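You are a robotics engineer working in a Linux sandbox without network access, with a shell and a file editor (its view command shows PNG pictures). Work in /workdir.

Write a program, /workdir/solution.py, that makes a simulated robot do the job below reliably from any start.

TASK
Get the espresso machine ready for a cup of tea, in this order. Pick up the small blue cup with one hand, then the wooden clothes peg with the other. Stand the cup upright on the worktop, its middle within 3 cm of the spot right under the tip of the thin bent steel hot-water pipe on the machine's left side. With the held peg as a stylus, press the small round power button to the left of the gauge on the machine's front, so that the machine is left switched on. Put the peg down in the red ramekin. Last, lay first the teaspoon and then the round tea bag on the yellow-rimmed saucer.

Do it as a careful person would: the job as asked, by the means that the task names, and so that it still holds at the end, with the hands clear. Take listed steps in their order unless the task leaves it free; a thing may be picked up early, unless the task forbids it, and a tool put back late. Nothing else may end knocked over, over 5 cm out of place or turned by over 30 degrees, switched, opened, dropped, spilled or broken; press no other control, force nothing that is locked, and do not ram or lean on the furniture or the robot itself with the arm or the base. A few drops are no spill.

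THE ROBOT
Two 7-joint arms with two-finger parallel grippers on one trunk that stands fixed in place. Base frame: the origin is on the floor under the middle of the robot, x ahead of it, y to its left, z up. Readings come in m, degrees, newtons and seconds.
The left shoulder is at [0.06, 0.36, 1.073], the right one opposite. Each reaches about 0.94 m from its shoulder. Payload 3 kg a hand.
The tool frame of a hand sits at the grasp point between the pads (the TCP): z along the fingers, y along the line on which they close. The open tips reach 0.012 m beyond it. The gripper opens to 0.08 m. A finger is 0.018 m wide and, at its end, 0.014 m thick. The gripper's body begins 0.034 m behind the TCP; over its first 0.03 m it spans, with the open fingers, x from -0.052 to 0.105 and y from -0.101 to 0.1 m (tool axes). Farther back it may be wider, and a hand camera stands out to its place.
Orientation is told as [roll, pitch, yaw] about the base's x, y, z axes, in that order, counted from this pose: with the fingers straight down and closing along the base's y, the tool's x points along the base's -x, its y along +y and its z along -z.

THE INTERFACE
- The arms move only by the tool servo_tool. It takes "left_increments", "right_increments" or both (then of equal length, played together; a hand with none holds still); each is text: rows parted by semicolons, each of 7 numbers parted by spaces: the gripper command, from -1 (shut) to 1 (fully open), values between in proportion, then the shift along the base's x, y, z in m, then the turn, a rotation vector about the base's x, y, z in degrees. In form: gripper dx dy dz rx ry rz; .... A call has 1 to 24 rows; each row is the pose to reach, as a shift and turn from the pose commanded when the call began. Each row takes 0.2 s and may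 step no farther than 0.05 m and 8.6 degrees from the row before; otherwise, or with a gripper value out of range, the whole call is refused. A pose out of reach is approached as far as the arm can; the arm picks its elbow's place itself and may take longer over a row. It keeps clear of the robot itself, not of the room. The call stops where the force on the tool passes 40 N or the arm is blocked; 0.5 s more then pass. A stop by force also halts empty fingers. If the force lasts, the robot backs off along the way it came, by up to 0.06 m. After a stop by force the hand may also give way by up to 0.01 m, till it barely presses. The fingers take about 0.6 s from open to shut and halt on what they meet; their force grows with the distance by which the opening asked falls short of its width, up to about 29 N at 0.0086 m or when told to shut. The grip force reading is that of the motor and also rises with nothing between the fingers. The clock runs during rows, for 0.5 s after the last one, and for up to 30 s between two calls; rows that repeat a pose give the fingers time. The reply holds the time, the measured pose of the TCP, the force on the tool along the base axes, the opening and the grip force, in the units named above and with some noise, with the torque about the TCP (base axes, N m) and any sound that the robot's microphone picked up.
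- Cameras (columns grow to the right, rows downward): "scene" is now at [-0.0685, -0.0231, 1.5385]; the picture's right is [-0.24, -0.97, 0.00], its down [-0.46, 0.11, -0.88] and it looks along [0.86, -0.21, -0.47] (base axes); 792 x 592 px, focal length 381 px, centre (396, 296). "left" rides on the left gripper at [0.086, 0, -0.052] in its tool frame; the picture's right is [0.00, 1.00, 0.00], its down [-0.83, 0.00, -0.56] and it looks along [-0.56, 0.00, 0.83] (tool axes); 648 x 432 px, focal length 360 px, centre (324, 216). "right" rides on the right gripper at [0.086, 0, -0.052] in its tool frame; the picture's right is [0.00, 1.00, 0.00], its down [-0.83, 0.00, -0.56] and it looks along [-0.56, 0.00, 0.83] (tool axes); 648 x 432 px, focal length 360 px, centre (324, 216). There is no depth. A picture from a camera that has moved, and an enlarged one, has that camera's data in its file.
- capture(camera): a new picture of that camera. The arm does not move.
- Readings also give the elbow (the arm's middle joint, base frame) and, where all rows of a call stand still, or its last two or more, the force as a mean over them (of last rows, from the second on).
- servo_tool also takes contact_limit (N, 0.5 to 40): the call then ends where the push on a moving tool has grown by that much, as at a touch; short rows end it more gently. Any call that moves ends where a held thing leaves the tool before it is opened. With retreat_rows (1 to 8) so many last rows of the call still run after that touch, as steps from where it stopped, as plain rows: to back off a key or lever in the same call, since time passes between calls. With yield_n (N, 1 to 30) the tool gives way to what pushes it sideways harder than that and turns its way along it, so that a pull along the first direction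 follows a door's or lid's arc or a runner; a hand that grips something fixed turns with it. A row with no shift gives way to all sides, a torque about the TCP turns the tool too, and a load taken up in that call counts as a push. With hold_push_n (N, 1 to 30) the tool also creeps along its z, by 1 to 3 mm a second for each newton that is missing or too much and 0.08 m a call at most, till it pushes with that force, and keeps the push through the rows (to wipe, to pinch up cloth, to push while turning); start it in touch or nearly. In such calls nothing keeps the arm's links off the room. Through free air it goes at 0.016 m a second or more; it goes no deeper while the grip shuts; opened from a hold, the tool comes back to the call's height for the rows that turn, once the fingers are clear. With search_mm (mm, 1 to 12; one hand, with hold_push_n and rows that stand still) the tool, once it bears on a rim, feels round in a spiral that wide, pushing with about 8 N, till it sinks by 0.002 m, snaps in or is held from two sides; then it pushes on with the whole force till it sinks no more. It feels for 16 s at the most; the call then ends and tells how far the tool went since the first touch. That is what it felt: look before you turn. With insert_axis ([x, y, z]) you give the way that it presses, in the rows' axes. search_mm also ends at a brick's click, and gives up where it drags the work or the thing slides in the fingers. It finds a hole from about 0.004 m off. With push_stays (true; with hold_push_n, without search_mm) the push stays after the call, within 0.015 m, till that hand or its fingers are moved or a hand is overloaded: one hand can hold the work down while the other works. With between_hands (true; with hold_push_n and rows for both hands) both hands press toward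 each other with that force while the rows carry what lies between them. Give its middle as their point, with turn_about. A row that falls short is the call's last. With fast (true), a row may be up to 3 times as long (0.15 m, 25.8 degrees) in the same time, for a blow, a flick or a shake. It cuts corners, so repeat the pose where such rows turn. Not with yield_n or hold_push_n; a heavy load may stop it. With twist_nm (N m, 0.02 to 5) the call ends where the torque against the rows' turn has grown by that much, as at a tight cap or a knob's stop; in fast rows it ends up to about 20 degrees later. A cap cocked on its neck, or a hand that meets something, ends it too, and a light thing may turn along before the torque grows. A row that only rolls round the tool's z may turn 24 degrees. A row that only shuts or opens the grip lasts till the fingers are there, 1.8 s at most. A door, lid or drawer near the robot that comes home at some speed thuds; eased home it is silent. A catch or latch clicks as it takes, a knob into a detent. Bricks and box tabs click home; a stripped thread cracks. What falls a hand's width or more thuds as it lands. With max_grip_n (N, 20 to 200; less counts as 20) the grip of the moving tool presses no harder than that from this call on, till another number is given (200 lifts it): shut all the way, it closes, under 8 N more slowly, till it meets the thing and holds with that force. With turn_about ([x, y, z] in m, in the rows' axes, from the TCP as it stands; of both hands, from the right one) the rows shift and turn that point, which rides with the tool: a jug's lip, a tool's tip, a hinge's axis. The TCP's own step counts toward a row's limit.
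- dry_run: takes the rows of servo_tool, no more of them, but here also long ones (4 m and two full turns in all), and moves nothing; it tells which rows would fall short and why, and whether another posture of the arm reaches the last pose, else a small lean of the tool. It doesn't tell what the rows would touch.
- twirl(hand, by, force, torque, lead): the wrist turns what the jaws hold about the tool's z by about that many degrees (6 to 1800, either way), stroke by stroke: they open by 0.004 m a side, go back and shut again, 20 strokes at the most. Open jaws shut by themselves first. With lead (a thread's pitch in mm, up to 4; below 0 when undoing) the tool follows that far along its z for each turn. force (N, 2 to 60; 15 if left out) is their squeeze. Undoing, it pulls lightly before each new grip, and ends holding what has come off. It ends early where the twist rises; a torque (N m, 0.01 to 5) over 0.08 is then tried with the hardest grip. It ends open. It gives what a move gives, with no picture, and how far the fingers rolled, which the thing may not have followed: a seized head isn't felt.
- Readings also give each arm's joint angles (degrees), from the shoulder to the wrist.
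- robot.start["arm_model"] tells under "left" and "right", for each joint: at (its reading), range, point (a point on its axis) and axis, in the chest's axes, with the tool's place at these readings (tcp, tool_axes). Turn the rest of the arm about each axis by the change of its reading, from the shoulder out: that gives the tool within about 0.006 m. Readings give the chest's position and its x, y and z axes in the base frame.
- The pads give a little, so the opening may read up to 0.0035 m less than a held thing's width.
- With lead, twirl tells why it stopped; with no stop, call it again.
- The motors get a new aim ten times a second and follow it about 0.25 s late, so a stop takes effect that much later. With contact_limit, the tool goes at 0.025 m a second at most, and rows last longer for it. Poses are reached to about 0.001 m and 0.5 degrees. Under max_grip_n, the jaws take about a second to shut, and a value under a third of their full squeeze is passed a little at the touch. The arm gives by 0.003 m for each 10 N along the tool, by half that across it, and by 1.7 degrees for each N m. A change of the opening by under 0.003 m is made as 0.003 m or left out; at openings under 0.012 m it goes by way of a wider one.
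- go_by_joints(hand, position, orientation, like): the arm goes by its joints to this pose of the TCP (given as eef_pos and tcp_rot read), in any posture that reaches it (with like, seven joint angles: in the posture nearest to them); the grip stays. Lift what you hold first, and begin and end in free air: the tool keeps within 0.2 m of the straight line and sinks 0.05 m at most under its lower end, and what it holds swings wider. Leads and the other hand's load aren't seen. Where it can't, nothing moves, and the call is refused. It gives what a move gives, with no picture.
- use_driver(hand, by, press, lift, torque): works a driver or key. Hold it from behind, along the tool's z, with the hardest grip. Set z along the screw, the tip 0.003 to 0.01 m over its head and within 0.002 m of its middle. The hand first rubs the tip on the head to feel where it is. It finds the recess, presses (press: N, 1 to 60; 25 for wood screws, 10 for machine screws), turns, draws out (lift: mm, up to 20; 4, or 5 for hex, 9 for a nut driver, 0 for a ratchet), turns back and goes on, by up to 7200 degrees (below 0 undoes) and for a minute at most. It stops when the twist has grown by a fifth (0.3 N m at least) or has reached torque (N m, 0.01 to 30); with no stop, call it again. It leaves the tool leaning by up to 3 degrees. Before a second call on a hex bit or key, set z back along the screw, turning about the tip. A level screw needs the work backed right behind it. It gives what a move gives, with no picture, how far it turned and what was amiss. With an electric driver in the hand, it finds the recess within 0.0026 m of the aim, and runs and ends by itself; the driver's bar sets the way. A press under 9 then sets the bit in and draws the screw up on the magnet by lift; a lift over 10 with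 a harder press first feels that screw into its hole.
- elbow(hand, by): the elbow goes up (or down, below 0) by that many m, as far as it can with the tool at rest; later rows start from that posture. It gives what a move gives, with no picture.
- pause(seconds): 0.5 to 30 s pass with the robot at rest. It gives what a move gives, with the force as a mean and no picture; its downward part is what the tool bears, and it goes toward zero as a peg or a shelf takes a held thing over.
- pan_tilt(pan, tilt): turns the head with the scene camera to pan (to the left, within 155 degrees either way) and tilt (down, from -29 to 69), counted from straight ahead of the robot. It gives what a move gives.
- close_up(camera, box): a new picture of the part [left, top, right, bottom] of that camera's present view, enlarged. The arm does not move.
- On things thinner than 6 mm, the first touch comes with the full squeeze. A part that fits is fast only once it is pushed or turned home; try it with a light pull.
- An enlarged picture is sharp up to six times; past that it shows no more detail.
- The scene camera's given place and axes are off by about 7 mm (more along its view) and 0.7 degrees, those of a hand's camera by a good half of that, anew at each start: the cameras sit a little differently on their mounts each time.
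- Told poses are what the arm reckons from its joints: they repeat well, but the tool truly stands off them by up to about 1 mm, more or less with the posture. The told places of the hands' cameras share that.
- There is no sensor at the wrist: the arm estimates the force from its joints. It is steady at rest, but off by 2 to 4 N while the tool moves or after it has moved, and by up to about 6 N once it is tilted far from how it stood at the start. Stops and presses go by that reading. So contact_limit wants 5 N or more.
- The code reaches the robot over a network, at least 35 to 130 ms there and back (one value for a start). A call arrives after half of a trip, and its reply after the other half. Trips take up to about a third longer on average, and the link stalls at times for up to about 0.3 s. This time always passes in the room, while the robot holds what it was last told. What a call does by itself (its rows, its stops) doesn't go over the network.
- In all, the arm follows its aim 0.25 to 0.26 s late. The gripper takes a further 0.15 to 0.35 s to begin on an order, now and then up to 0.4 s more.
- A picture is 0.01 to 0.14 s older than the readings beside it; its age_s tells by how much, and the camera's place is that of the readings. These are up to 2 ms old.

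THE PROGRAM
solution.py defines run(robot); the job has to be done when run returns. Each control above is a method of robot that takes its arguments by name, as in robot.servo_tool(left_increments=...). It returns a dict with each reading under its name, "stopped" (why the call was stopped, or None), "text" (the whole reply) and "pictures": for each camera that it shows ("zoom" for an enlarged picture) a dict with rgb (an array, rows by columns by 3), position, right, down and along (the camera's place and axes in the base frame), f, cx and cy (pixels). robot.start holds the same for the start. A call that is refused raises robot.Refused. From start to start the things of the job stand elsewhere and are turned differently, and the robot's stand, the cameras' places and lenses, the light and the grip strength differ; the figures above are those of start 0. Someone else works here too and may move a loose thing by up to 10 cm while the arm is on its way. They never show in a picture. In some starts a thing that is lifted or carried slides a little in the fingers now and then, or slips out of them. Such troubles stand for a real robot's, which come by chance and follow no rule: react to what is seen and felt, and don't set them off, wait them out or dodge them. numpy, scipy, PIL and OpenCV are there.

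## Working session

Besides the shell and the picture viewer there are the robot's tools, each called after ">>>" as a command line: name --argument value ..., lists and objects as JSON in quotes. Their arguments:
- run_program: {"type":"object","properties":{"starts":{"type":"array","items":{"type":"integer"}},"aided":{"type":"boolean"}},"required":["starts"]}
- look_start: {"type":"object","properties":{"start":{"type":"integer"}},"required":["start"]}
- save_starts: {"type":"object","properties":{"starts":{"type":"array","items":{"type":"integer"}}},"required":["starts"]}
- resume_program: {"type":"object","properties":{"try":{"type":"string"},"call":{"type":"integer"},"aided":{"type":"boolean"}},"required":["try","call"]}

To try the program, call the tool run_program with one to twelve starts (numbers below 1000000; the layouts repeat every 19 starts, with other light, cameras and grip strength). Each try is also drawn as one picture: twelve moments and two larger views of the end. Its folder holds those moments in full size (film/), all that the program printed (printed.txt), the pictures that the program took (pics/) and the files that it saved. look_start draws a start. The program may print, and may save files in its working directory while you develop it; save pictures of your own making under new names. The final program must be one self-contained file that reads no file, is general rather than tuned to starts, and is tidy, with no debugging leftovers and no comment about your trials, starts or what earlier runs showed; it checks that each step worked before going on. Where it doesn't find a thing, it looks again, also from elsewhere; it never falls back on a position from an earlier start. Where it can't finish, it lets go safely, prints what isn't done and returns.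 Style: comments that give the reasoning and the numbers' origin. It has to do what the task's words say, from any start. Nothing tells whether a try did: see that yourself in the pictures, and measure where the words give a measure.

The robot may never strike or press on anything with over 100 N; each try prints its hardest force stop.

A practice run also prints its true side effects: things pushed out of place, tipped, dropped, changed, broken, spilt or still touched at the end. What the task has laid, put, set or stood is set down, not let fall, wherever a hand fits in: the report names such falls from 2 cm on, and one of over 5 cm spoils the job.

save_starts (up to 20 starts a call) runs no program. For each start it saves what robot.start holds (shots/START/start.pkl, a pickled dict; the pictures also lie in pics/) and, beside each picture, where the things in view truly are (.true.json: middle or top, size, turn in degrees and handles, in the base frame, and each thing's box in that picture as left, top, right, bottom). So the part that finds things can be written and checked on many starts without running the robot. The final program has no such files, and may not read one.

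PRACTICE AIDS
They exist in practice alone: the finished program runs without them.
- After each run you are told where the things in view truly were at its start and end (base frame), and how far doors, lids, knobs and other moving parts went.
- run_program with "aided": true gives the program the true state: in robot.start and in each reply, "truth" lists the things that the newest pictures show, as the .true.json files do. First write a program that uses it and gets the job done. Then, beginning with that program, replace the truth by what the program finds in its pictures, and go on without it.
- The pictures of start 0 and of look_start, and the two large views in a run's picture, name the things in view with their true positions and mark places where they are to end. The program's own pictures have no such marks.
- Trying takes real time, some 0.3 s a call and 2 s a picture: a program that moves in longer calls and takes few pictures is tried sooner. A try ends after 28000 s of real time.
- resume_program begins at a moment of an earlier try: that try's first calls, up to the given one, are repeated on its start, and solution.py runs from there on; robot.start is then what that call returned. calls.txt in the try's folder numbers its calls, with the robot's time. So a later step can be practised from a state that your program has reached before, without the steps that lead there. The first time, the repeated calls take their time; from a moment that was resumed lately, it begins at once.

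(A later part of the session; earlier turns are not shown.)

>>> run_program --starts '[2,4,16,17,22,28]' --aided true

```text
start 2: the program ran to its end; ended at 170 s after 115 calls; force stops 0; side effects: tea bag is still touched; picture: runs/008_start2/film.png
truly, at the start (base frame, m): espresso cup middle [0.684, 0.041, 0.949], turned 0.0 degrees; dolly peg middle [0.713, 0.214, 0.926], turned -157.0 degrees; hot water spout spot top [0.777, 0.116, 0.92], turned 0.0 degrees; espresso power button middle [0.824, 0.03, 1.203], slid to -0.0 (shut 0.0, open 0.003); ramekin middle [0.527, 0.203, 0.943], turned -85.0 degrees; teaspoon middle [0.748, -0.168, 0.927], turned 26.0 degrees; saucer middle [0.59, -0.18, 0.929], turned 0.0 degrees; tea bag middle [0.56, -0.07, 0.925]; fridge door middle [0.511, 0.624, 1.486], turned to 0.0 degrees (shut 0.0, open 100.0)
truly, at the end (base frame, m): espresso cup middle [0.779, 0.117, 0.949], turned 41.0 degrees; dolly peg middle [0.517, 0.213, 0.959], turned 72.0 degrees; hot water spout spot top [0.777, 0.116, 0.92], turned 0.0 degrees; espresso power button middle [0.824, 0.03, 1.203], slid to -0.0 (shut 0.0, open 0.003); ramekin middle [0.528, 0.203, 0.943], turned -85.0 degrees; teaspoon middle [0.565, -0.185, 0.94], turned 43.0 degrees; saucer middle [0.59, -0.18, 0.929], turned 0.0 degrees; tea bag middle [0.291, -0.359, 1.338]; fridge door middle [0.511, 0.624, 1.486], turned to 0.0 degrees (shut 0.0, open 100.0)
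truly, parts that move: espresso power button slides from 0 (shut) to 3 (open) mm: -0 at the start, -0 to 3 on the way, -0 at the end; fridge door turns from 0 (shut) to 100 (open) degrees: 0 at the start, 0 to 0 on the way, 0 at the end; brew button slides from 0 (shut) to 3 (open) mm: -0 at the start, -0 to -0 on the way, -0 at the end; hot water dial turns from 0 (shut) to 90 (open) degrees: 0 at the start, 0 to 0 on the way, 0 at the end; group head clamp slides from 0 (shut) to 9 (open) mm: 0 at the start, 0 to 0 on the way, 0 at the end; kettle lid turns from 0 (shut) to 82 (open) degrees: -0 at the start, -0 to -0 on the way, -0 at the end; cutlery top drawer slides from 0 (shut) to 420 (open) mm: 0 at the start, 0 to 0 on the way, 0 at the end; far hob knob turns from 0 (shut) to 160 (open) degrees: 0 at the start, 0 to 0 on the way, 0 at the end
.052  0.133  0.568 -0.26   0.007  0.161] gap 0.0131 q [ 33.  26.   0. 106. -81.  20.  99.] 1.4s
STEP take peg 19.9
  plan left take the peg [-0.208  0.03   0.029  0.004 -0.39   0.559 -0.002 -0.018  0.879 -0.585  0.669 -0.446] gap 0.0166 q [ 35.  35. -25.  92.  15.  57.  97.] 3.5s
  plan right make room [ 0.743 -0.048  0.962  0.926  0.014 -0.012] gap 0.0387 q [ 11.  27.  14. 101.  61.  25. -88.] 0.5s
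STEP stand cup 48.5
  plan right put the cup down [0.827 0.008 0.278] gap 0.0093 q [ 29.  45.   9.  82.  38.   8. -50.] 0.9s
  plan left make room [ 0.731  0.184  1.199 -0.08  -0.068 -0.224] gap 0.0400 q [ 61.  29. -59.  77.  27.  76.  90.] 0.7s
   SLID 9 cup at spot peg tool mm [-2.5  0.3  1.7] 15 open 0.0132
   SLID 10 down peg tool mm [-2.4  0.2  1.7] 15 open 0.0132
   SLID 11 confirm cup peg tool mm [-2.4  0.3  1.5] 15 open 0.0132
STEP switch on 72.9
  plan left press the button [-0.004 -0.001  0.668] gap 0.0359 q [ 58.  35. -43.  71.  38.  47.  63.] 0.5s
   SLID 12 machine peg tool mm [-3.3 -0.2  2. ] 38 open 0.0132
   SLID 13 machine zoom peg tool mm [-2.7  0.4  1.5] 38 open 0.0132
   SLID 14 peg own peg tool mm [-2.7  0.4  1.5] 38 open 0.0132
PRESS -0.002 None 1.3 -0.0027 None [-0.11, 0.06, -0.07]
PRESS 0.0 None 3.2 -0.0002 click [-0.12, 0.02, -0.02]
   SLID 15 machine peg tool mm [-2.8 -0.1  1.2] 38 open 0.0132
   SLID 16 machine zoom peg tool mm [-2.8 -0.1  1.2] 38 open 0.0132
   SLID 17 peg own peg tool mm [-2.8  0.6  2. ] 38 open 0.0132
STEP peg away 87.4
  plan left put the peg down [-0.369  0.668 -0.455] gap 0.0083 q [ 51.  13. -24. 116. -18.  89.   2.] 0.6s
   SLID 18 confirm ramekin peg tool mm [-3.2 -0.4  1.8] 49 open 0.0132
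   SLID 19 peg own peg tool mm [-3.2 -0.4  1.8] 49 open 0.0132
   SLID 20 down peg tool mm [-3.7  0.3  0.5] 46 open 0.0132
   moved 21 peg [0.508 0.211 0.969] [0.517 0.213 0.959] 32
STEP spoon 106.4
  plan right take the spoon [ 0.006 -0.145 -0.004 -0.001  0.188  0.826  0.954] gap 0.0239 q [ 24.  45. -12.  70.   7.  73. -13.] 2.0s
  plan right put the spoon down [0.85 1.  ] gap 0.0429 q [ 26.  12.  -5. 120.  -4.  55. -25.] 0.7s
   moved 27 spoon [ 0.57  -0.176  0.936] [ 0.565 -0.185  0.925] 6
STEP bag 136.7
  plan right take the tea bag [ 1.607  0.038  0.733 -0.846  0.03 ] gap 0.0254 q [ 27.  15.   3. 121.   2.  43. -64.] 1.5s
  plan right put the tea bag down [-2.413 -0.808  0.03 ] gap 0.0107 q [ 29.  13. -13. 122.   1.  44.  62.] 0.7s
STEP finish 164.5
   moved 34 tea bag [ 0.61  -0.201  1.007] [ 0.559 -0.052  1.235] None

start 4: the program ran to its end; ended at 168 s after 115 calls; force stops 0; side effects: tea bag is still touched; picture: runs/008_start4/film.png
truly, at the start (base frame, m): espresso cup middle [0.783, -0.16, 0.949], turned 0.0 degrees; dolly peg middle [0.764, 0.065, 0.926], turned -148.0 degrees; hot water spout spot top [0.877, 0.016, 0.92], turned 0.0 degrees; ramekin middle [0.669, -0.067, 0.943], turned 105.0 degrees; teaspoon middle [0.867, -0.269, 0.927], turned 158.0 degrees; saucer middle [0.69, -0.28, 0.929], turned 0.0 degrees; tea bag middle [0.66, -0.17, 0.925]; fridge door middle [0.611, 0.524, 1.486], turned to 0.0 degrees (shut 0.0, open 100.0)
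truly, at the end (base frame, m): espresso cup middle [0.883, 0.017, 0.949], turned 28.0 degrees; dolly peg middle [0.661, -0.082, 0.959], turned -27.0 degrees; hot water spout spot top [0.877, 0.016, 0.92], turned 0.0 degrees; espresso power button middle [0.924, -0.07, 1.203], slid to -0.0 (shut 0.0, open 0.003); ramekin middle [0.669, -0.067, 0.943], turned 105.0 degrees; teaspoon middle [0.664, -0.283, 0.94], turned 44.0 degrees; saucer middle [0.69, -0.28, 0.929], turned 0.0 degrees; tea bag middle [0.292, -0.359, 1.337]; fridge door middle [0.611, 0.524, 1.486], turned to 0.0 degrees (shut 0.0, open 100.0)
truly, parts that move: fridge door turns from 0 (shut) to 100 (open) degrees: 0 at the start, 0 to 0 on the way, 0 at the end; hot water dial turns from 0 (shut) to 90 (open) degrees: 0 at the start, 0 to 0 on the way, 0 at the end; group head clamp slides from 0 (shut) to 9 (open) mm: 0 at the start, 0 to 0 on the way, 0 at the end; kettle lid turns from 0 (shut) to 82 (open) degrees: -0 at the start, -0 to -0 on the way, -0 at the end; espresso power button slides from 0 (shut) to 3 (open) mm: -0 at the start, -0 to 2.4 on the way, -0 at the end; brew button slides from 0 (shut) to 3 (open) mm: -0 at the start, -0 to -0 on the way, -0 at the end; cutlery top drawer slides from 0 (shut) to 420 (open) mm: 0 at the start, 0 to 0 on the way, 0 at the end; kettle switch turns from 0 (shut) to 14 (open) degrees: 0 at the start, 0 to 0 on the way, 0 at the end
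STEP look round 0.0
STEP take cup 5.0
  plan right take the cup [ 0.5    0.398  0.052 -0.597  0.986  0.978  0.004  0.31 ] gap 0.0062 q [ 24.  28.  -8. 103. 142.  20.  35.] 1.7s
STEP take peg 17.1
  plan left take the peg [ 0.649  0.021 -0.073  0.042  0.063  0.995  0.216 -0.264 -1.478  1.16   0.732 -0.15 ] gap 0.0117 q [ 30.  46. -11.  69.   4.  67. -34.] 2.1s
STEP stand cup 36.3
  plan right put the cup down [0.979 0.005 0.281] gap 0.0097 q [28. 55. -9. 63. 94. 34. 77.] 0.8s
  plan left make room [ 0.659  0.075  0.992  2.055 -0.662  0.594] gap 0.0234 q [ 47.  19. -12. 127.  38. -15.  57.] 0.5s
STEP switch on 59.8
  plan left press the button [ 0.187 -0.062 -1.437] gap 0.0250 q [13. 69. 53. 36.  4. 14. 34.] 0.5s
SETBACK switch on: go_by_joints was refused: it found no way there; nothing moved , 119.9, 0.1, 110.2, 69.2]
right_elbow: [-0.1288, -0.361, 1.3399]
chest position: [0.0001, -0.0001, 1.0731]
chest axes: [[1.0, 0.0, 0.0], [0.0, 1.0, 0.0], [0.0, 0.0, 1.0]]
head pan, tilt: [-9.3, 34.2]
  plan left press the button [ 0.206 -0.13  -1.448] gap 0.0236 q [18. 64. 38. 36. 31. 15. 17.] 0.6s
PRESS -0.002 None -0.3 -0.0021 None [-0.52, -0.49, 0.21]
PRESS 0.0 None 0.2 -0.0004 None [-0.68, -0.4, 0.15]
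PRESS 0.002 None -0.3 0.0009 None [-0.72, -0.37, -0.16]
PRESS 0.004 None 5.0 0.0029 click [-0.55, -0.38, 0.15]
STEP peg away 82.5
  plan left put the peg down [-2.234  0.661 -0.043] gap 0.0083 q [ 23.  48.  31.  69. -65.  85. -64.] 0.6s
SETBACK peg away: go_by_joints was refused: it found no way there; nothing moved ]
left joints allow a turn about the tool's z of: [270.0, -110.0]
chest position: [0.0001, -0.0001, 1.0731]
chest axes: [[1.0, 0.0, 0.0], [0.0, 1.0, 0.0], [0.0, 0.0, 1.0]]
head pan, tilt: [-9.3, 34.2]
  plan left put the peg down [ 1.058  0.653 -0.046] gap 0.0083 q [-2. 52. 46. 76.  8. 62. 87.] 1.1s
STEP spoon 105.2
  plan right take the spoon [ 0.007 -0.332  0.002  0.     0.149  0.888  0.909] gap 0.0241 q [   1.   47.   10.   72.  -23.   46. -137.] 1.6s
  plan right put the spoon down [0.846 0.827] gap 0.0431 q [  0.  30.  14.  94. -18.  74. -28.] 0.7s
   moved 29 spoon [ 0.669 -0.276  0.936] [ 0.664 -0.283  0.925] 6
STEP bag 132.4
  plan right take the tea bag [-0.902 -0.136 -0.18  -1.082  0.03 ] gap 0.0214 q [  3.  25.  15. 106.   1.  53.  67.] 1.6s
  plan right put the tea bag down [-0.043 -0.942  0.03 ] gap 0.0119 q [ 2. 27.  1. 99.  7. 58. 54.] 0.7s
STEP finish 161.2
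   moved 36 tea bag [ 0.707 -0.304  1.005] [ 0.731 -0.226  1.23 ] None

start 16: the program ran to its end; ended at 151 s after 95 calls; force stops 0; side effects: teaspoon on the floor; picture: runs/008_start16/film.png
truly, at the start (base frame, m): espresso cup middle [0.727, -0.153, 0.949], turned 0.0 degrees; dolly peg middle [0.64, 0.119, 0.926], turned 44.0 degrees; hot water spout spot top [0.777, 0.066, 0.92], turned 0.0 degrees; espresso power button middle [0.824, -0.02, 1.203], slid to -0.0 (shut 0.0, open 0.003); ramekin middle [0.651, -0.042, 0.943], turned -33.0 degrees; teaspoon middle [0.766, -0.287, 0.927], turned 177.0 degrees; saucer middle [0.59, -0.23, 0.929], turned 0.0 degrees; tea bag middle [0.56, -0.12, 0.925]
truly, at the end (base frame, m): espresso cup middle [0.778, 0.067, 0.949], turned 34.0 degrees; dolly peg middle [0.65, -0.059, 0.959], turned -6.0 degrees; espresso power button middle [0.824, -0.02, 1.203], slid to -0.0 (shut 0.0, open 0.003); ramekin middle [0.651, -0.042, 0.943], turned -33.0 degrees; teaspoon middle [0.242, -0.511, 0.007], turned -32.0 degrees; saucer middle [0.59, -0.23, 0.929], turned 0.0 degrees; tea bag middle [0.56, -0.12, 0.925]; fridge door middle [0.511, 0.574, 1.486], turned to 0.0 degrees (shut 0.0, open 100.0)
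truly, parts that move: espresso power button slides from 0 (shut) to 3 (open) mm: -0 at the start, -0 to 1.7 on the way, -0 at the end; fridge door turns from 0 (shut) to 100 (open) degrees: 0 at the start, 0 to 0 on the way, 0 at the end; hot water dial turns from 0 (shut) to 90 (open) degrees: 0 at the start, 0 to 0 on the way, 0 at the end; group head clamp slides from 0 (shut) to 9 (open) mm: 0 at the start, 0 to 0 on the way, 0 at the end; kettle lid turns from 0 (shut) to 82 (open) degrees: -0 at the start, -0 to -0 on the way, -0 at the end; brew button slides from 0 (shut) to 3 (open) mm: -0 at the start, -0 to -0 on the way, -0 at the end; kettle switch turns from 0 (shut) to 14 (open) degrees: 0 at the start, 0 to 0 on the way, 0 at the end; cutlery top drawer slides from 0 (shut) to 420 (open) mm: 0 at the start, 0 to 0 on the way, 0 at the end
 right put the cup down [0.386 0.008 0.584] gap 0.0115 q [  14.   44.   19.   82. -133.   14.  -55.] 0.8s
  plan left make room [ 0.632  0.111  1.174 -1.406  0.059 -0.066] gap 0.0411 q [  51.   10.  -29.   91.    6.   78. -105.] 0.6s
STEP switch on 60.7
  plan left press the button [-0.067  0.012 -1.355] gap 0.0247 q [  58.   37.  -30.   72.  107.    7. -180.] 0.5s
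PRESS -0.002 None 1.5 -0.0024 None [-0.28, -0.11, 0.14]
PRESS 0.0 None 1.2 -0.0 None [-0.27, -0.03, -0.15]
PRESS 0.002 None 3.1 0.0015 click [-0.32, 0.02, -0.12]
STEP peg away 74.6
  plan left put the peg down [ 1.491  0.639 -0.039] gap 0.0082 q [  63.   39.  -42.   92.   71.   62. -102.] 0.7s
STEP spoon 94.7
  plan right take the spoon [ 0.006 -0.221  0.24  -0.     0.669  2.711  1.   ] gap 0.0095 q [  16.   31.   -8.   98.  -17.   43. -158.] 1.5s
  plan right put the spoon down [0.911 0.679] gap 0.0385 q [ 16.  15.  -2. 113.   3.  70. -41.] 0.7s
SETBACK spoon: the spoon slipped out of the fingers , 108.5, 3.0, 79.0, -41.0]
right_elbow: [0.1961, -0.3231, 1.368]
chest position: [0.0002, 0.0, 1.073]
chest axes: [[1.0, 0.0, -0.0001], [0.0, 1.0, 0.0], [0.0001, 0.0, 1.0]]
head pan, tilt: [0.2, 35.6]
SETBACK spoon: the right arm finds no way to take the spoon 0.3, 110.1, -40.5]
right_elbow: [-0.1289, -0.365, 1.3391]
chest position: [0.0001, 0.0, 1.073]
chest axes: [[1.0, -0.0001, -0.0001], [0.0001, 1.0, 0.0], [0.0001, 0.0, 1.0]]
head pan, tilt: [0.2, 35.6]
   moved 27 spoon [ 0.569 -0.229  0.991] [ 0.288 -0.366  1.287] 84
  plan right take the spoon [ 0.006 -0.119  0.008 -0.     0.333  0.855  0.464] gap 0.0289 q [  5. -49.  -1. 125.  -4. 110. -29.] 1.6s
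   moved 29 spoon [ 0.288 -0.366  1.287] [ 0.242 -0.511  0.   ] 0
SETBACK spoon: the right arm finds no way to take the spoon 0.9, 107.1, -3.8, 119.8, -29.4]
right_elbow: [-0.0842, -0.3739, 1.3662]
chest position: [0.0002, 0.0, 1.073]
chest axes: [[1.0, 0.0, 0.0], [0.0, 1.0, 0.0], [0.0, 0.0, 1.0]]
head pan, tilt: [0.2, 35.6]
SETBACK spoon: the right arm finds no way to take the spoon .3, 110.1, -29.1]
right_elbow: [-0.1279, -0.3631, 1.3401]
chest position: [0.0002, 0.0, 1.073]
chest axes: [[1.0, -0.0001, -0.0001], [0.0001, 1.0, 0.0], [0.0001, 0.0, 1.0]]
head pan, tilt: [0.2, 35.6]
SETBACK spoon: the right arm finds no way to take the spoon .3, 110.1, -29.1]
right_elbow: [-0.1279, -0.3631, 1.3401]
chest position: [0.0002, 0.0, 1.073]
chest axes: [[1.0, -0.0001, -0.0001], [0.0001, 1.0, 0.0], [0.0001, 0.0, 1.0]]
head pan, tilt: [0.2, 35.6]
NOT DONE spoon

start 17: the program ran to its end; ended at 160 s after 111 calls; force stops 0; side effects: tea bag is still touched; picture: runs/008_start17/film.png
truly, at the start (base frame, m): espresso cup middle [0.75, -0.281, 0.949], turned 0.0 degrees; dolly peg middle [0.619, 0.164, 0.926], turned 34.0 degrees; hot water spout spot top [0.777, 0.066, 0.92], turned 0.0 degrees; espresso power button middle [0.824, -0.02, 1.203], slid to -0.0 (shut 0.0, open 0.003); ramekin middle [0.638, -0.08, 0.943], turned 144.0 degrees; teaspoon middle [0.759, -0.215, 0.927], turned -172.0 degrees; saucer middle [0.59, -0.23, 0.929], turned 0.0 degrees; tea bag middle [0.56, -0.12, 0.925]; hot water dial middle [0.841, 0.08, 1.203], turned to 0.0 degrees (shut 0.0, open 90.0)
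truly, at the end (base frame, m): espresso cup middle [0.773, 0.071, 0.949], turned 63.0 degrees; dolly peg middle [0.645, -0.098, 0.96], turned 24.0 degrees; hot water spout spot top [0.777, 0.066, 0.92], turned 0.0 degrees; espresso power button middle [0.824, -0.02, 1.203], slid to -0.0 (shut 0.0, open 0.003); ramekin middle [0.638, -0.08, 0.943], turned 144.0 degrees; teaspoon middle [0.565, -0.235, 0.94], turned 50.0 degrees; saucer middle [0.59, -0.23, 0.929], turned 0.0 degrees; tea bag middle [0.292, -0.361, 1.337]; fridge door middle [0.511, 0.574, 1.486], turned to 0.0 degrees (shut 0.0, open 100.0)
truly, parts that move: espresso power button slides from 0 (shut) to 3 (open) mm: -0 at the start, -0 to 3 on the way, -0 at the end; hot water dial turns from 0 (shut) to 90 (open) degrees: 0 at the start, 0 to 0 on the way, 0 at the end; fridge door turns from 0 (shut) to 100 (open) degrees: 0 at the start, 0 to 0 on the way, 0 at the end; group head clamp slides from 0 (shut) to 9 (open) mm: 0 at the start, 0 to 0 on the way, 0 at the end; kettle lid turns from 0 (shut) to 82 (open) degrees: -0 at the start, -0 to -0 on the way, -0 at the end; brew button slides from 0 (shut) to 3 (open) mm: -0 at the start, -0 to -0 on the way, -0 at the end; kettle switch turns from 0 (shut) to 14 (open) degrees: 0 at the start, 0 to 0 on the way, 0 at the end; far hob knob turns from 0 (shut) to 160 (open) degrees: 0 at the start, 0 to 0 on the way, 0 at the end
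STEP look round 0.0
STEP take cup 5.8
  plan right take the cup [-0.701  0.336  0.052 -0.821  0.484  0.271  0.007  0.351] gap 0.0062 q [ 52.  28. -42. 115. -83.  33. -50.] 1.4s
STEP take peg 19.5
  plan left take the peg [ 0.055  0.032  0.229 -0.007  0.024 -0.209  0.024  0.037 -1.04   2.373  0.616  0.208] gap 0.0157 q [ 28.  27.  -6. 100.  -5.  64. -29.] 2.4s
STEP stand cup 37.0
  plan right put the cup down [0.397 0.008 1.071] gap 0.0087 q [  31.   44.   -5.   76. -137.    4.  -38.] 0.8s
  plan left make room [ 0.636  0.112  1.18  -0.21  -0.271 -0.235] gap 0.0358 q [ 30.  11.  -6.  87.   5.  75. -44.] 0.5s
STEP switch on 61.8
  plan left press the button [-0.005 -0.003 -0.874] gap 0.0358 q [ 29.  30.   4.  77. -26.  24. -71.] 0.6s
PRESS -0.002 None 1.8 -0.0015 None [-0.15, 0.04, -0.23]
PRESS 0.0 None 3.3 -0.0005 None [-0.15, 0.03, -0.22]
PRESS 0.002 None 5.6 0.001 None [-0.06, 0.07, -0.21]
PRESS 0.004 None 8.5 0.0025 click [-0.14, 0.17, -0.22]
STEP peg away 78.9
  plan left put the peg down [ 1.96   0.6   -0.215] gap 0.0080 q [ 33.  32.   7.  94.  -9.  30. -18.] 0.9s
STEP spoon 98.0
  plan right take the spoon [ 0.008 -0.002  0.099  0.002  0.192  0.942  0.226] gap 0.0230 q [   7.   36.    8.   87.  -12.   58. -168.] 2.2s
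  plan right put the spoon down [0.933 0.97 ] gap 0.0370 q [  7.   8.   7. 126.   4.  49. -42.] 0.7s
   moved 27 spoon [ 0.57  -0.227  0.936] [ 0.565 -0.235  0.925] 6
STEP bag 126.7
  plan right take the tea bag [ 1.062  0.056 -1.885 -0.773  0.029] gap 0.0092 q [ 12.  11.  13. 128.  -1.  39. -35.] 1.4s
  plan right put the tea bag down [ 1.379 -0.698  0.03 ] gap 0.0119 q [   8.   13.    3.  121.    2.   48. -131.] 0.7s
STEP finish 151.8
   moved 34 tea bag [ 0.614 -0.25   1.007] [ 0.619 -0.078  1.282] None

start 22: the program ran to its end; ended at 177 s after 114 calls; force stops 0; side effects: tea bag is still touched; picture: runs/008_start22/film.png
truly, at the start (base frame, m): espresso cup middle [0.739, 0.068, 0.949], turned 0.0 degrees; dolly peg middle [0.748, 0.182, 0.926], turned 32.0 degrees; hot water spout spot top [0.827, 0.116, 0.92], turned 0.0 degrees; espresso power button middle [0.874, 0.03, 1.203], slid to -0.0 (shut 0.0, open 0.003); ramekin middle [0.581, 0.162, 0.943], turned 104.0 degrees; teaspoon middle [0.826, -0.178, 0.927], turned -126.0 degrees; saucer middle [0.64, -0.18, 0.929], turned 0.0 degrees; tea bag middle [0.61, -0.07, 0.925]; fridge door middle [0.561, 0.624, 1.486], turned to 0.0 degrees (shut 0.0, open 100.0)
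truly, at the end (base frame, m): espresso cup middle [0.831, 0.113, 0.949], turned 17.0 degrees; dolly peg middle [0.564, 0.152, 0.96], turned -54.0 degrees; hot water spout spot top [0.827, 0.116, 0.92], turned 0.0 degrees; espresso power button middle [0.874, 0.03, 1.203], slid to -0.0 (shut 0.0, open 0.003); ramekin middle [0.58, 0.161, 0.943], turned 103.0 degrees; teaspoon middle [0.66, -0.176, 0.94], turned 151.0 degrees; saucer middle [0.64, -0.18, 0.929], turned 0.0 degrees; tea bag middle [0.292, -0.36, 1.34]; fridge door middle [0.561, 0.624, 1.486], turned to 0.0 degrees (shut 0.0, open 100.0)
truly, parts that move: espresso power button slides from 0 (shut) to 3 (open) mm: -0 at the start, -0 to 2.2 on the way, -0 at the end; fridge door turns from 0 (shut) to 100 (open) degrees: 0 at the start, 0 to 0 on the way, 0 at the end; hot water dial turns from 0 (shut) to 90 (open) degrees: 0 at the start, 0 to 0 on the way, 0 at the end; group head clamp slides from 0 (shut) to 9 (open) mm: 0 at the start, 0 to 0 on the way, 0 at the end; kettle lid turns from 0 (shut) to 82 (open) degrees: -0 at the start, -0 to -0 on the way, -0 at the end; brew button slides from 0 (shut) to 3 (open) mm: -0 at the start, -0 to -0 on the way, -0 at the end; cutlery top drawer slides from 0 (shut) to 420 (open) mm: 0 at the start, 0 to 0 on the way, 0 at the end; kettle switch turns from 0 (shut) to 14 (open) degrees: 0 at the start, 0 to 0 on the way, 0 at the end
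an, tilt: [-0.2, 25.9]
  plan left take the peg [ 0.545  0.019  0.    -0.01  -0.122  1.    -0.031  0.062 -1.049 -2.418  0.755 -0.088] gap 0.0148 q [ 60.  66. -72.  78.  62.  78. 103.] 2.5s
SETBACK take peg: the left arm finds no free way 7, 64.9, -104.6]
right_elbow: [0.3001, -0.3001, 1.2859]
chest position: [0.0002, 0.0, 1.0731]
chest axes: [[1.0, -0.0001, -0.0002], [0.0001, 1.0, 0.0], [0.0002, 0.0, 1.0]]
head pan, tilt: [-0.2, 25.9]
  plan left take the peg [ 0.019  0.032 -0.093  0.002 -0.204  0.382 -0.019 -0.063 -1.039 -0.329  0.666 -0.051] gap 0.0182 q [ 57.  62. -67.  78.  63.  75.  98.] 2.5s
STEP stand cup 52.5
  plan right put the cup down [1.002 0.008 0.285] gap 0.0085 q [ 32.  55.  -1.  62.  51.  26. -65.] 0.8s
  plan left make room [ 0.834  0.146  1.264 -0.682  0.317 -0.588] gap 0.0446 q [ 47.  32. -43.  67.  30.  52.  74.] 0.4s
STEP switch on 78.4
  plan left press the button [-0.003  0.007 -0.838] gap 0.0359 q [ 42.  39. -27.  62.  47.  42.  53.] 0.7s
   SLID 14 machine peg tool mm [-0.3  0.2  3.2] 48 open 0.0133
   SLID 15 machine zoom peg tool mm [-0.3  0.2  3.2] 48 open 0.0133
   SLID 16 peg own peg tool mm [-0.3  0.2  3.2] 48 open 0.0133
PRESS -0.002 None 1.1 -0.0019 None [-0.08, -0.22, 0.0]
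PRESS 0.0 None 1.0 -0.0004 None [0.01, -0.22, -0.04]
PRESS 0.002 None 2.0 0.0016 None [-0.19, -0.02, -0.21]
PRESS 0.004 None 2.4 0.0021 click [-0.37, -0.05, -0.44]
   SLID 17 machine peg tool mm [-0.5  0.3  3. ] 48 open 0.0133
   SLID 18 machine zoom peg tool mm [-0.5  0.3  3. ] 48 open 0.0133
   SLID 19 peg own peg tool mm [-0.5  0.3  3. ] 48 open 0.0133
STEP peg away 94.1
  plan left put the peg down [0.631 0.6   0.32 ] gap 0.0080 q [ 44.  32. -33.  92.  29. 104.  36.] 0.8s
   SLID 20 confirm ramekin peg tool mm [-0.4  0.2  3. ] 42 open 0.0133
   SLID 21 peg own peg tool mm [-0.4  0.2  3. ] 42 open 0.0133
STEP spoon 115.1
  plan right take the spoon [ 0.     0.041  0.085  0.002 -0.249  2.629 -0.901] gap 0.0260 q [ 12.  54.   5.  55. -10.  70. -36.] 1.5s
  plan right put the spoon down [ 2.579 -0.949] gap 0.0386 q [ 13.  24.   6. 103.  -4.  59.  53.] 0.6s
   moved 29 spoon [ 0.658 -0.17   0.936] [ 0.66  -0.176  0.925] 6
STEP bag 142.5
  plan right take the tea bag [ 1.569 -0.032 -0.536 -2.121  0.03 ] gap 0.0254 q [ 11.  23.  18. 109. -11.  50. -54.] 1.6s
  plan right put the tea bag down [-0.492 -2.06   0.03 ] gap 0.0106 q [ 14.  16.   1. 117.  -2.  48. -45.] 1.0s
STEP finish 170.3
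   moved 36 tea bag [ 0.627 -0.206  1.01 ] [ 0.633 -0.094  1.23 ] None

start 28: the program ran to its end; ended at 184 s after 117 calls; force stops 0; side effects: tea bag is still touched; picture: runs/008_start28/film.png
truly, at the start (base frame, m): espresso cup middle [0.786, -0.218, 0.949], turned 0.0 degrees; dolly peg middle [0.734, 0.217, 0.926], turned 163.0 degrees; hot water spout spot top [0.827, 0.116, 0.92], turned 0.0 degrees; espresso power button middle [0.874, 0.03, 1.203], slid to -0.0 (shut 0.0, open 0.003); ramekin middle [0.572, 0.146, 0.943], turned 87.0 degrees; teaspoon middle [0.816, -0.141, 0.927], turned -176.0 degrees; saucer middle [0.64, -0.18, 0.929], turned 0.0 degrees; tea bag middle [0.61, -0.07, 0.925]; fridge door middle [0.561, 0.624, 1.486], turned to 0.0 degrees (shut 0.0, open 100.0)
truly, at the end (base frame, m): espresso cup middle [0.825, 0.121, 0.949], turned 70.0 degrees; dolly peg middle [0.561, 0.135, 0.959], turned 154.0 degrees; hot water spout spot top [0.827, 0.116, 0.92], turned 0.0 degrees; espresso power button middle [0.874, 0.03, 1.203], slid to -0.0 (shut 0.0, open 0.003); ramekin middle [0.572, 0.146, 0.943], turned 87.0 degrees; teaspoon middle [0.662, -0.174, 0.94], turned 154.0 degrees; saucer middle [0.64, -0.18, 0.929], turned 0.0 degrees; tea bag middle [0.292, -0.359, 1.338]; fridge door middle [0.561, 0.624, 1.486], turned to 0.0 degrees (shut 0.0, open 100.0)
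truly, parts that move: espresso power button slides from 0 (shut) to 3 (open) mm: -0 at the start, -0 to 2.7 on the way, -0 at the end; fridge door turns from 0 (shut) to 100 (open) degrees: 0 at the start, 0 to 0 on the way, 0 at the end; hot water dial turns from 0 (shut) to 90 (open) degrees: 0 at the start, 0 to 0 on the way, 0 at the end; group head clamp slides from 0 (shut) to 9 (open) mm: 0 at the start, 0 to 0 on the way, 0 at the end; kettle lid turns from 0 (shut) to 82 (open) degrees: -0 at the start, -0 to -0 on the way, -0 at the end; brew button slides from 0 (shut) to 3 (open) mm: -0 at the start, -0 to -0 on the way, -0 at the end; kettle switch turns from 0 (shut) to 14 (open) degrees: 0 at the start, 0 to 0 on the way, 0 at the end; cutlery top drawer slides from 0 (shut) to 420 (open) mm: 0 at the start, 0 to 0 on the way, 0 at the end
STEP look round 0.0
STEP take cup 4.4
  plan right take the cup [-1.022  0.598  0.052 -0.125  0.202 -0.063  0.007  0.934] gap 0.0085 q [ 16.  38.  12.  91. -82.  76. -54.] 1.5s
STEP take peg 17.7
  plan left take the peg [-0.827  0.031  0.231 -0.059 -0.031  0.623  0.011  0.011  1.166  2.344  0.6    0.063] gap 0.0143 q [ 35.  32. -20.  97.  -4.  49.  91.] 3.0s
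  plan right make room [ 0.799 -0.041  0.962  2.094 -0.013  0.045] gap 0.0411 q [ 8. 37. 16. 89. 90. 31. 60.] 1.3s
   SLID 6 confirm peg cup tool mm [ 0.9  2.9 -0.4] 3 open 0.0583
   SLID 7 grasp cup tool mm [-0.   2.9  0. ] 3 open 0.0583
STEP stand cup 47.0
  plan right put the cup down [0.32  0.008 0.832] gap 0.0140 q [  24.   57.    8.   59. -113.   13.  -69.] 0.8s
  plan left make room [ 0.708  0.162  1.238 -0.685 -0.126  0.135] gap 0.0469 q [26. 22. -8. 61. -1. 96. 50.] 0.5s
   SLID 9 cup at spot cup tool mm [0.5 2.9 0.6] 3 open 0.0583
   SLID 10 down cup tool mm [0.7 2.7 0.9] 2 open 0.0583
STEP switch on 79.6
  plan left press the button [ 0.019 -0.001  0.606] gap 0.0359 q [31. 39. -5. 56. -5. 45. 86.] 0.5s
   SLID 14 peg own peg tool mm [ 1.6 -0.4  2. ] 38 open 0.013
PRESS -0.002 None 2.2 -0.0028 None [-0.03, -0.1, 0.06]
PRESS 0.0 None 1.7 0.0005 None [-0.04, -0.1, 0.07]
PRESS 0.002 None 2.0 0.0018 None [-0.05, -0.07, 0.14]
PRESS 0.004 None 2.2 0.0032 click [0.1, -0.09, 0.03]
STEP peg away 94.2
  plan left put the peg down [ 0.998  0.6   -0.761] gap 0.0080 q [ 31.  34. -10.  82.  12. 106.  60.] 0.6s
   moved 21 peg [0.561 0.128 0.968] [0.561 0.135 0.959] 33
STEP spoon 115.3
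  plan right take the spoon [ 0.005 -0.154 -0.001 -0.001  0.798  0.811  0.165] gap 0.0290 q [  10.   47.   10.   71.  -11.   54. -162.] 1.3s
  plan right put the spoon down [ 2.647 -0.398] gap 0.0414 q [   8.   18.   11.  114.  -15.   42. -122.] 0.6s
   moved 27 spoon [ 0.657 -0.169  0.936] [ 0.662 -0.174  0.925] 6
STEP bag 143.6
  plan right take the tea bag [ 1.663  0.    -0.506 -1.997  0.03 ] gap 0.0254 q [ 13.  22.  16. 110.  -8.  48. -62.] 1.6s
  plan right put the tea bag down [-0.455 -1.93   0.03 ] gap 0.0124 q [  8.  16.   7. 118.  -3.  47. -52.] 1.0s
STEP finish 177.5
   moved 34 tea bag [ 0.63  -0.208  1.007] [ 0.616 -0.043  1.241] None
```

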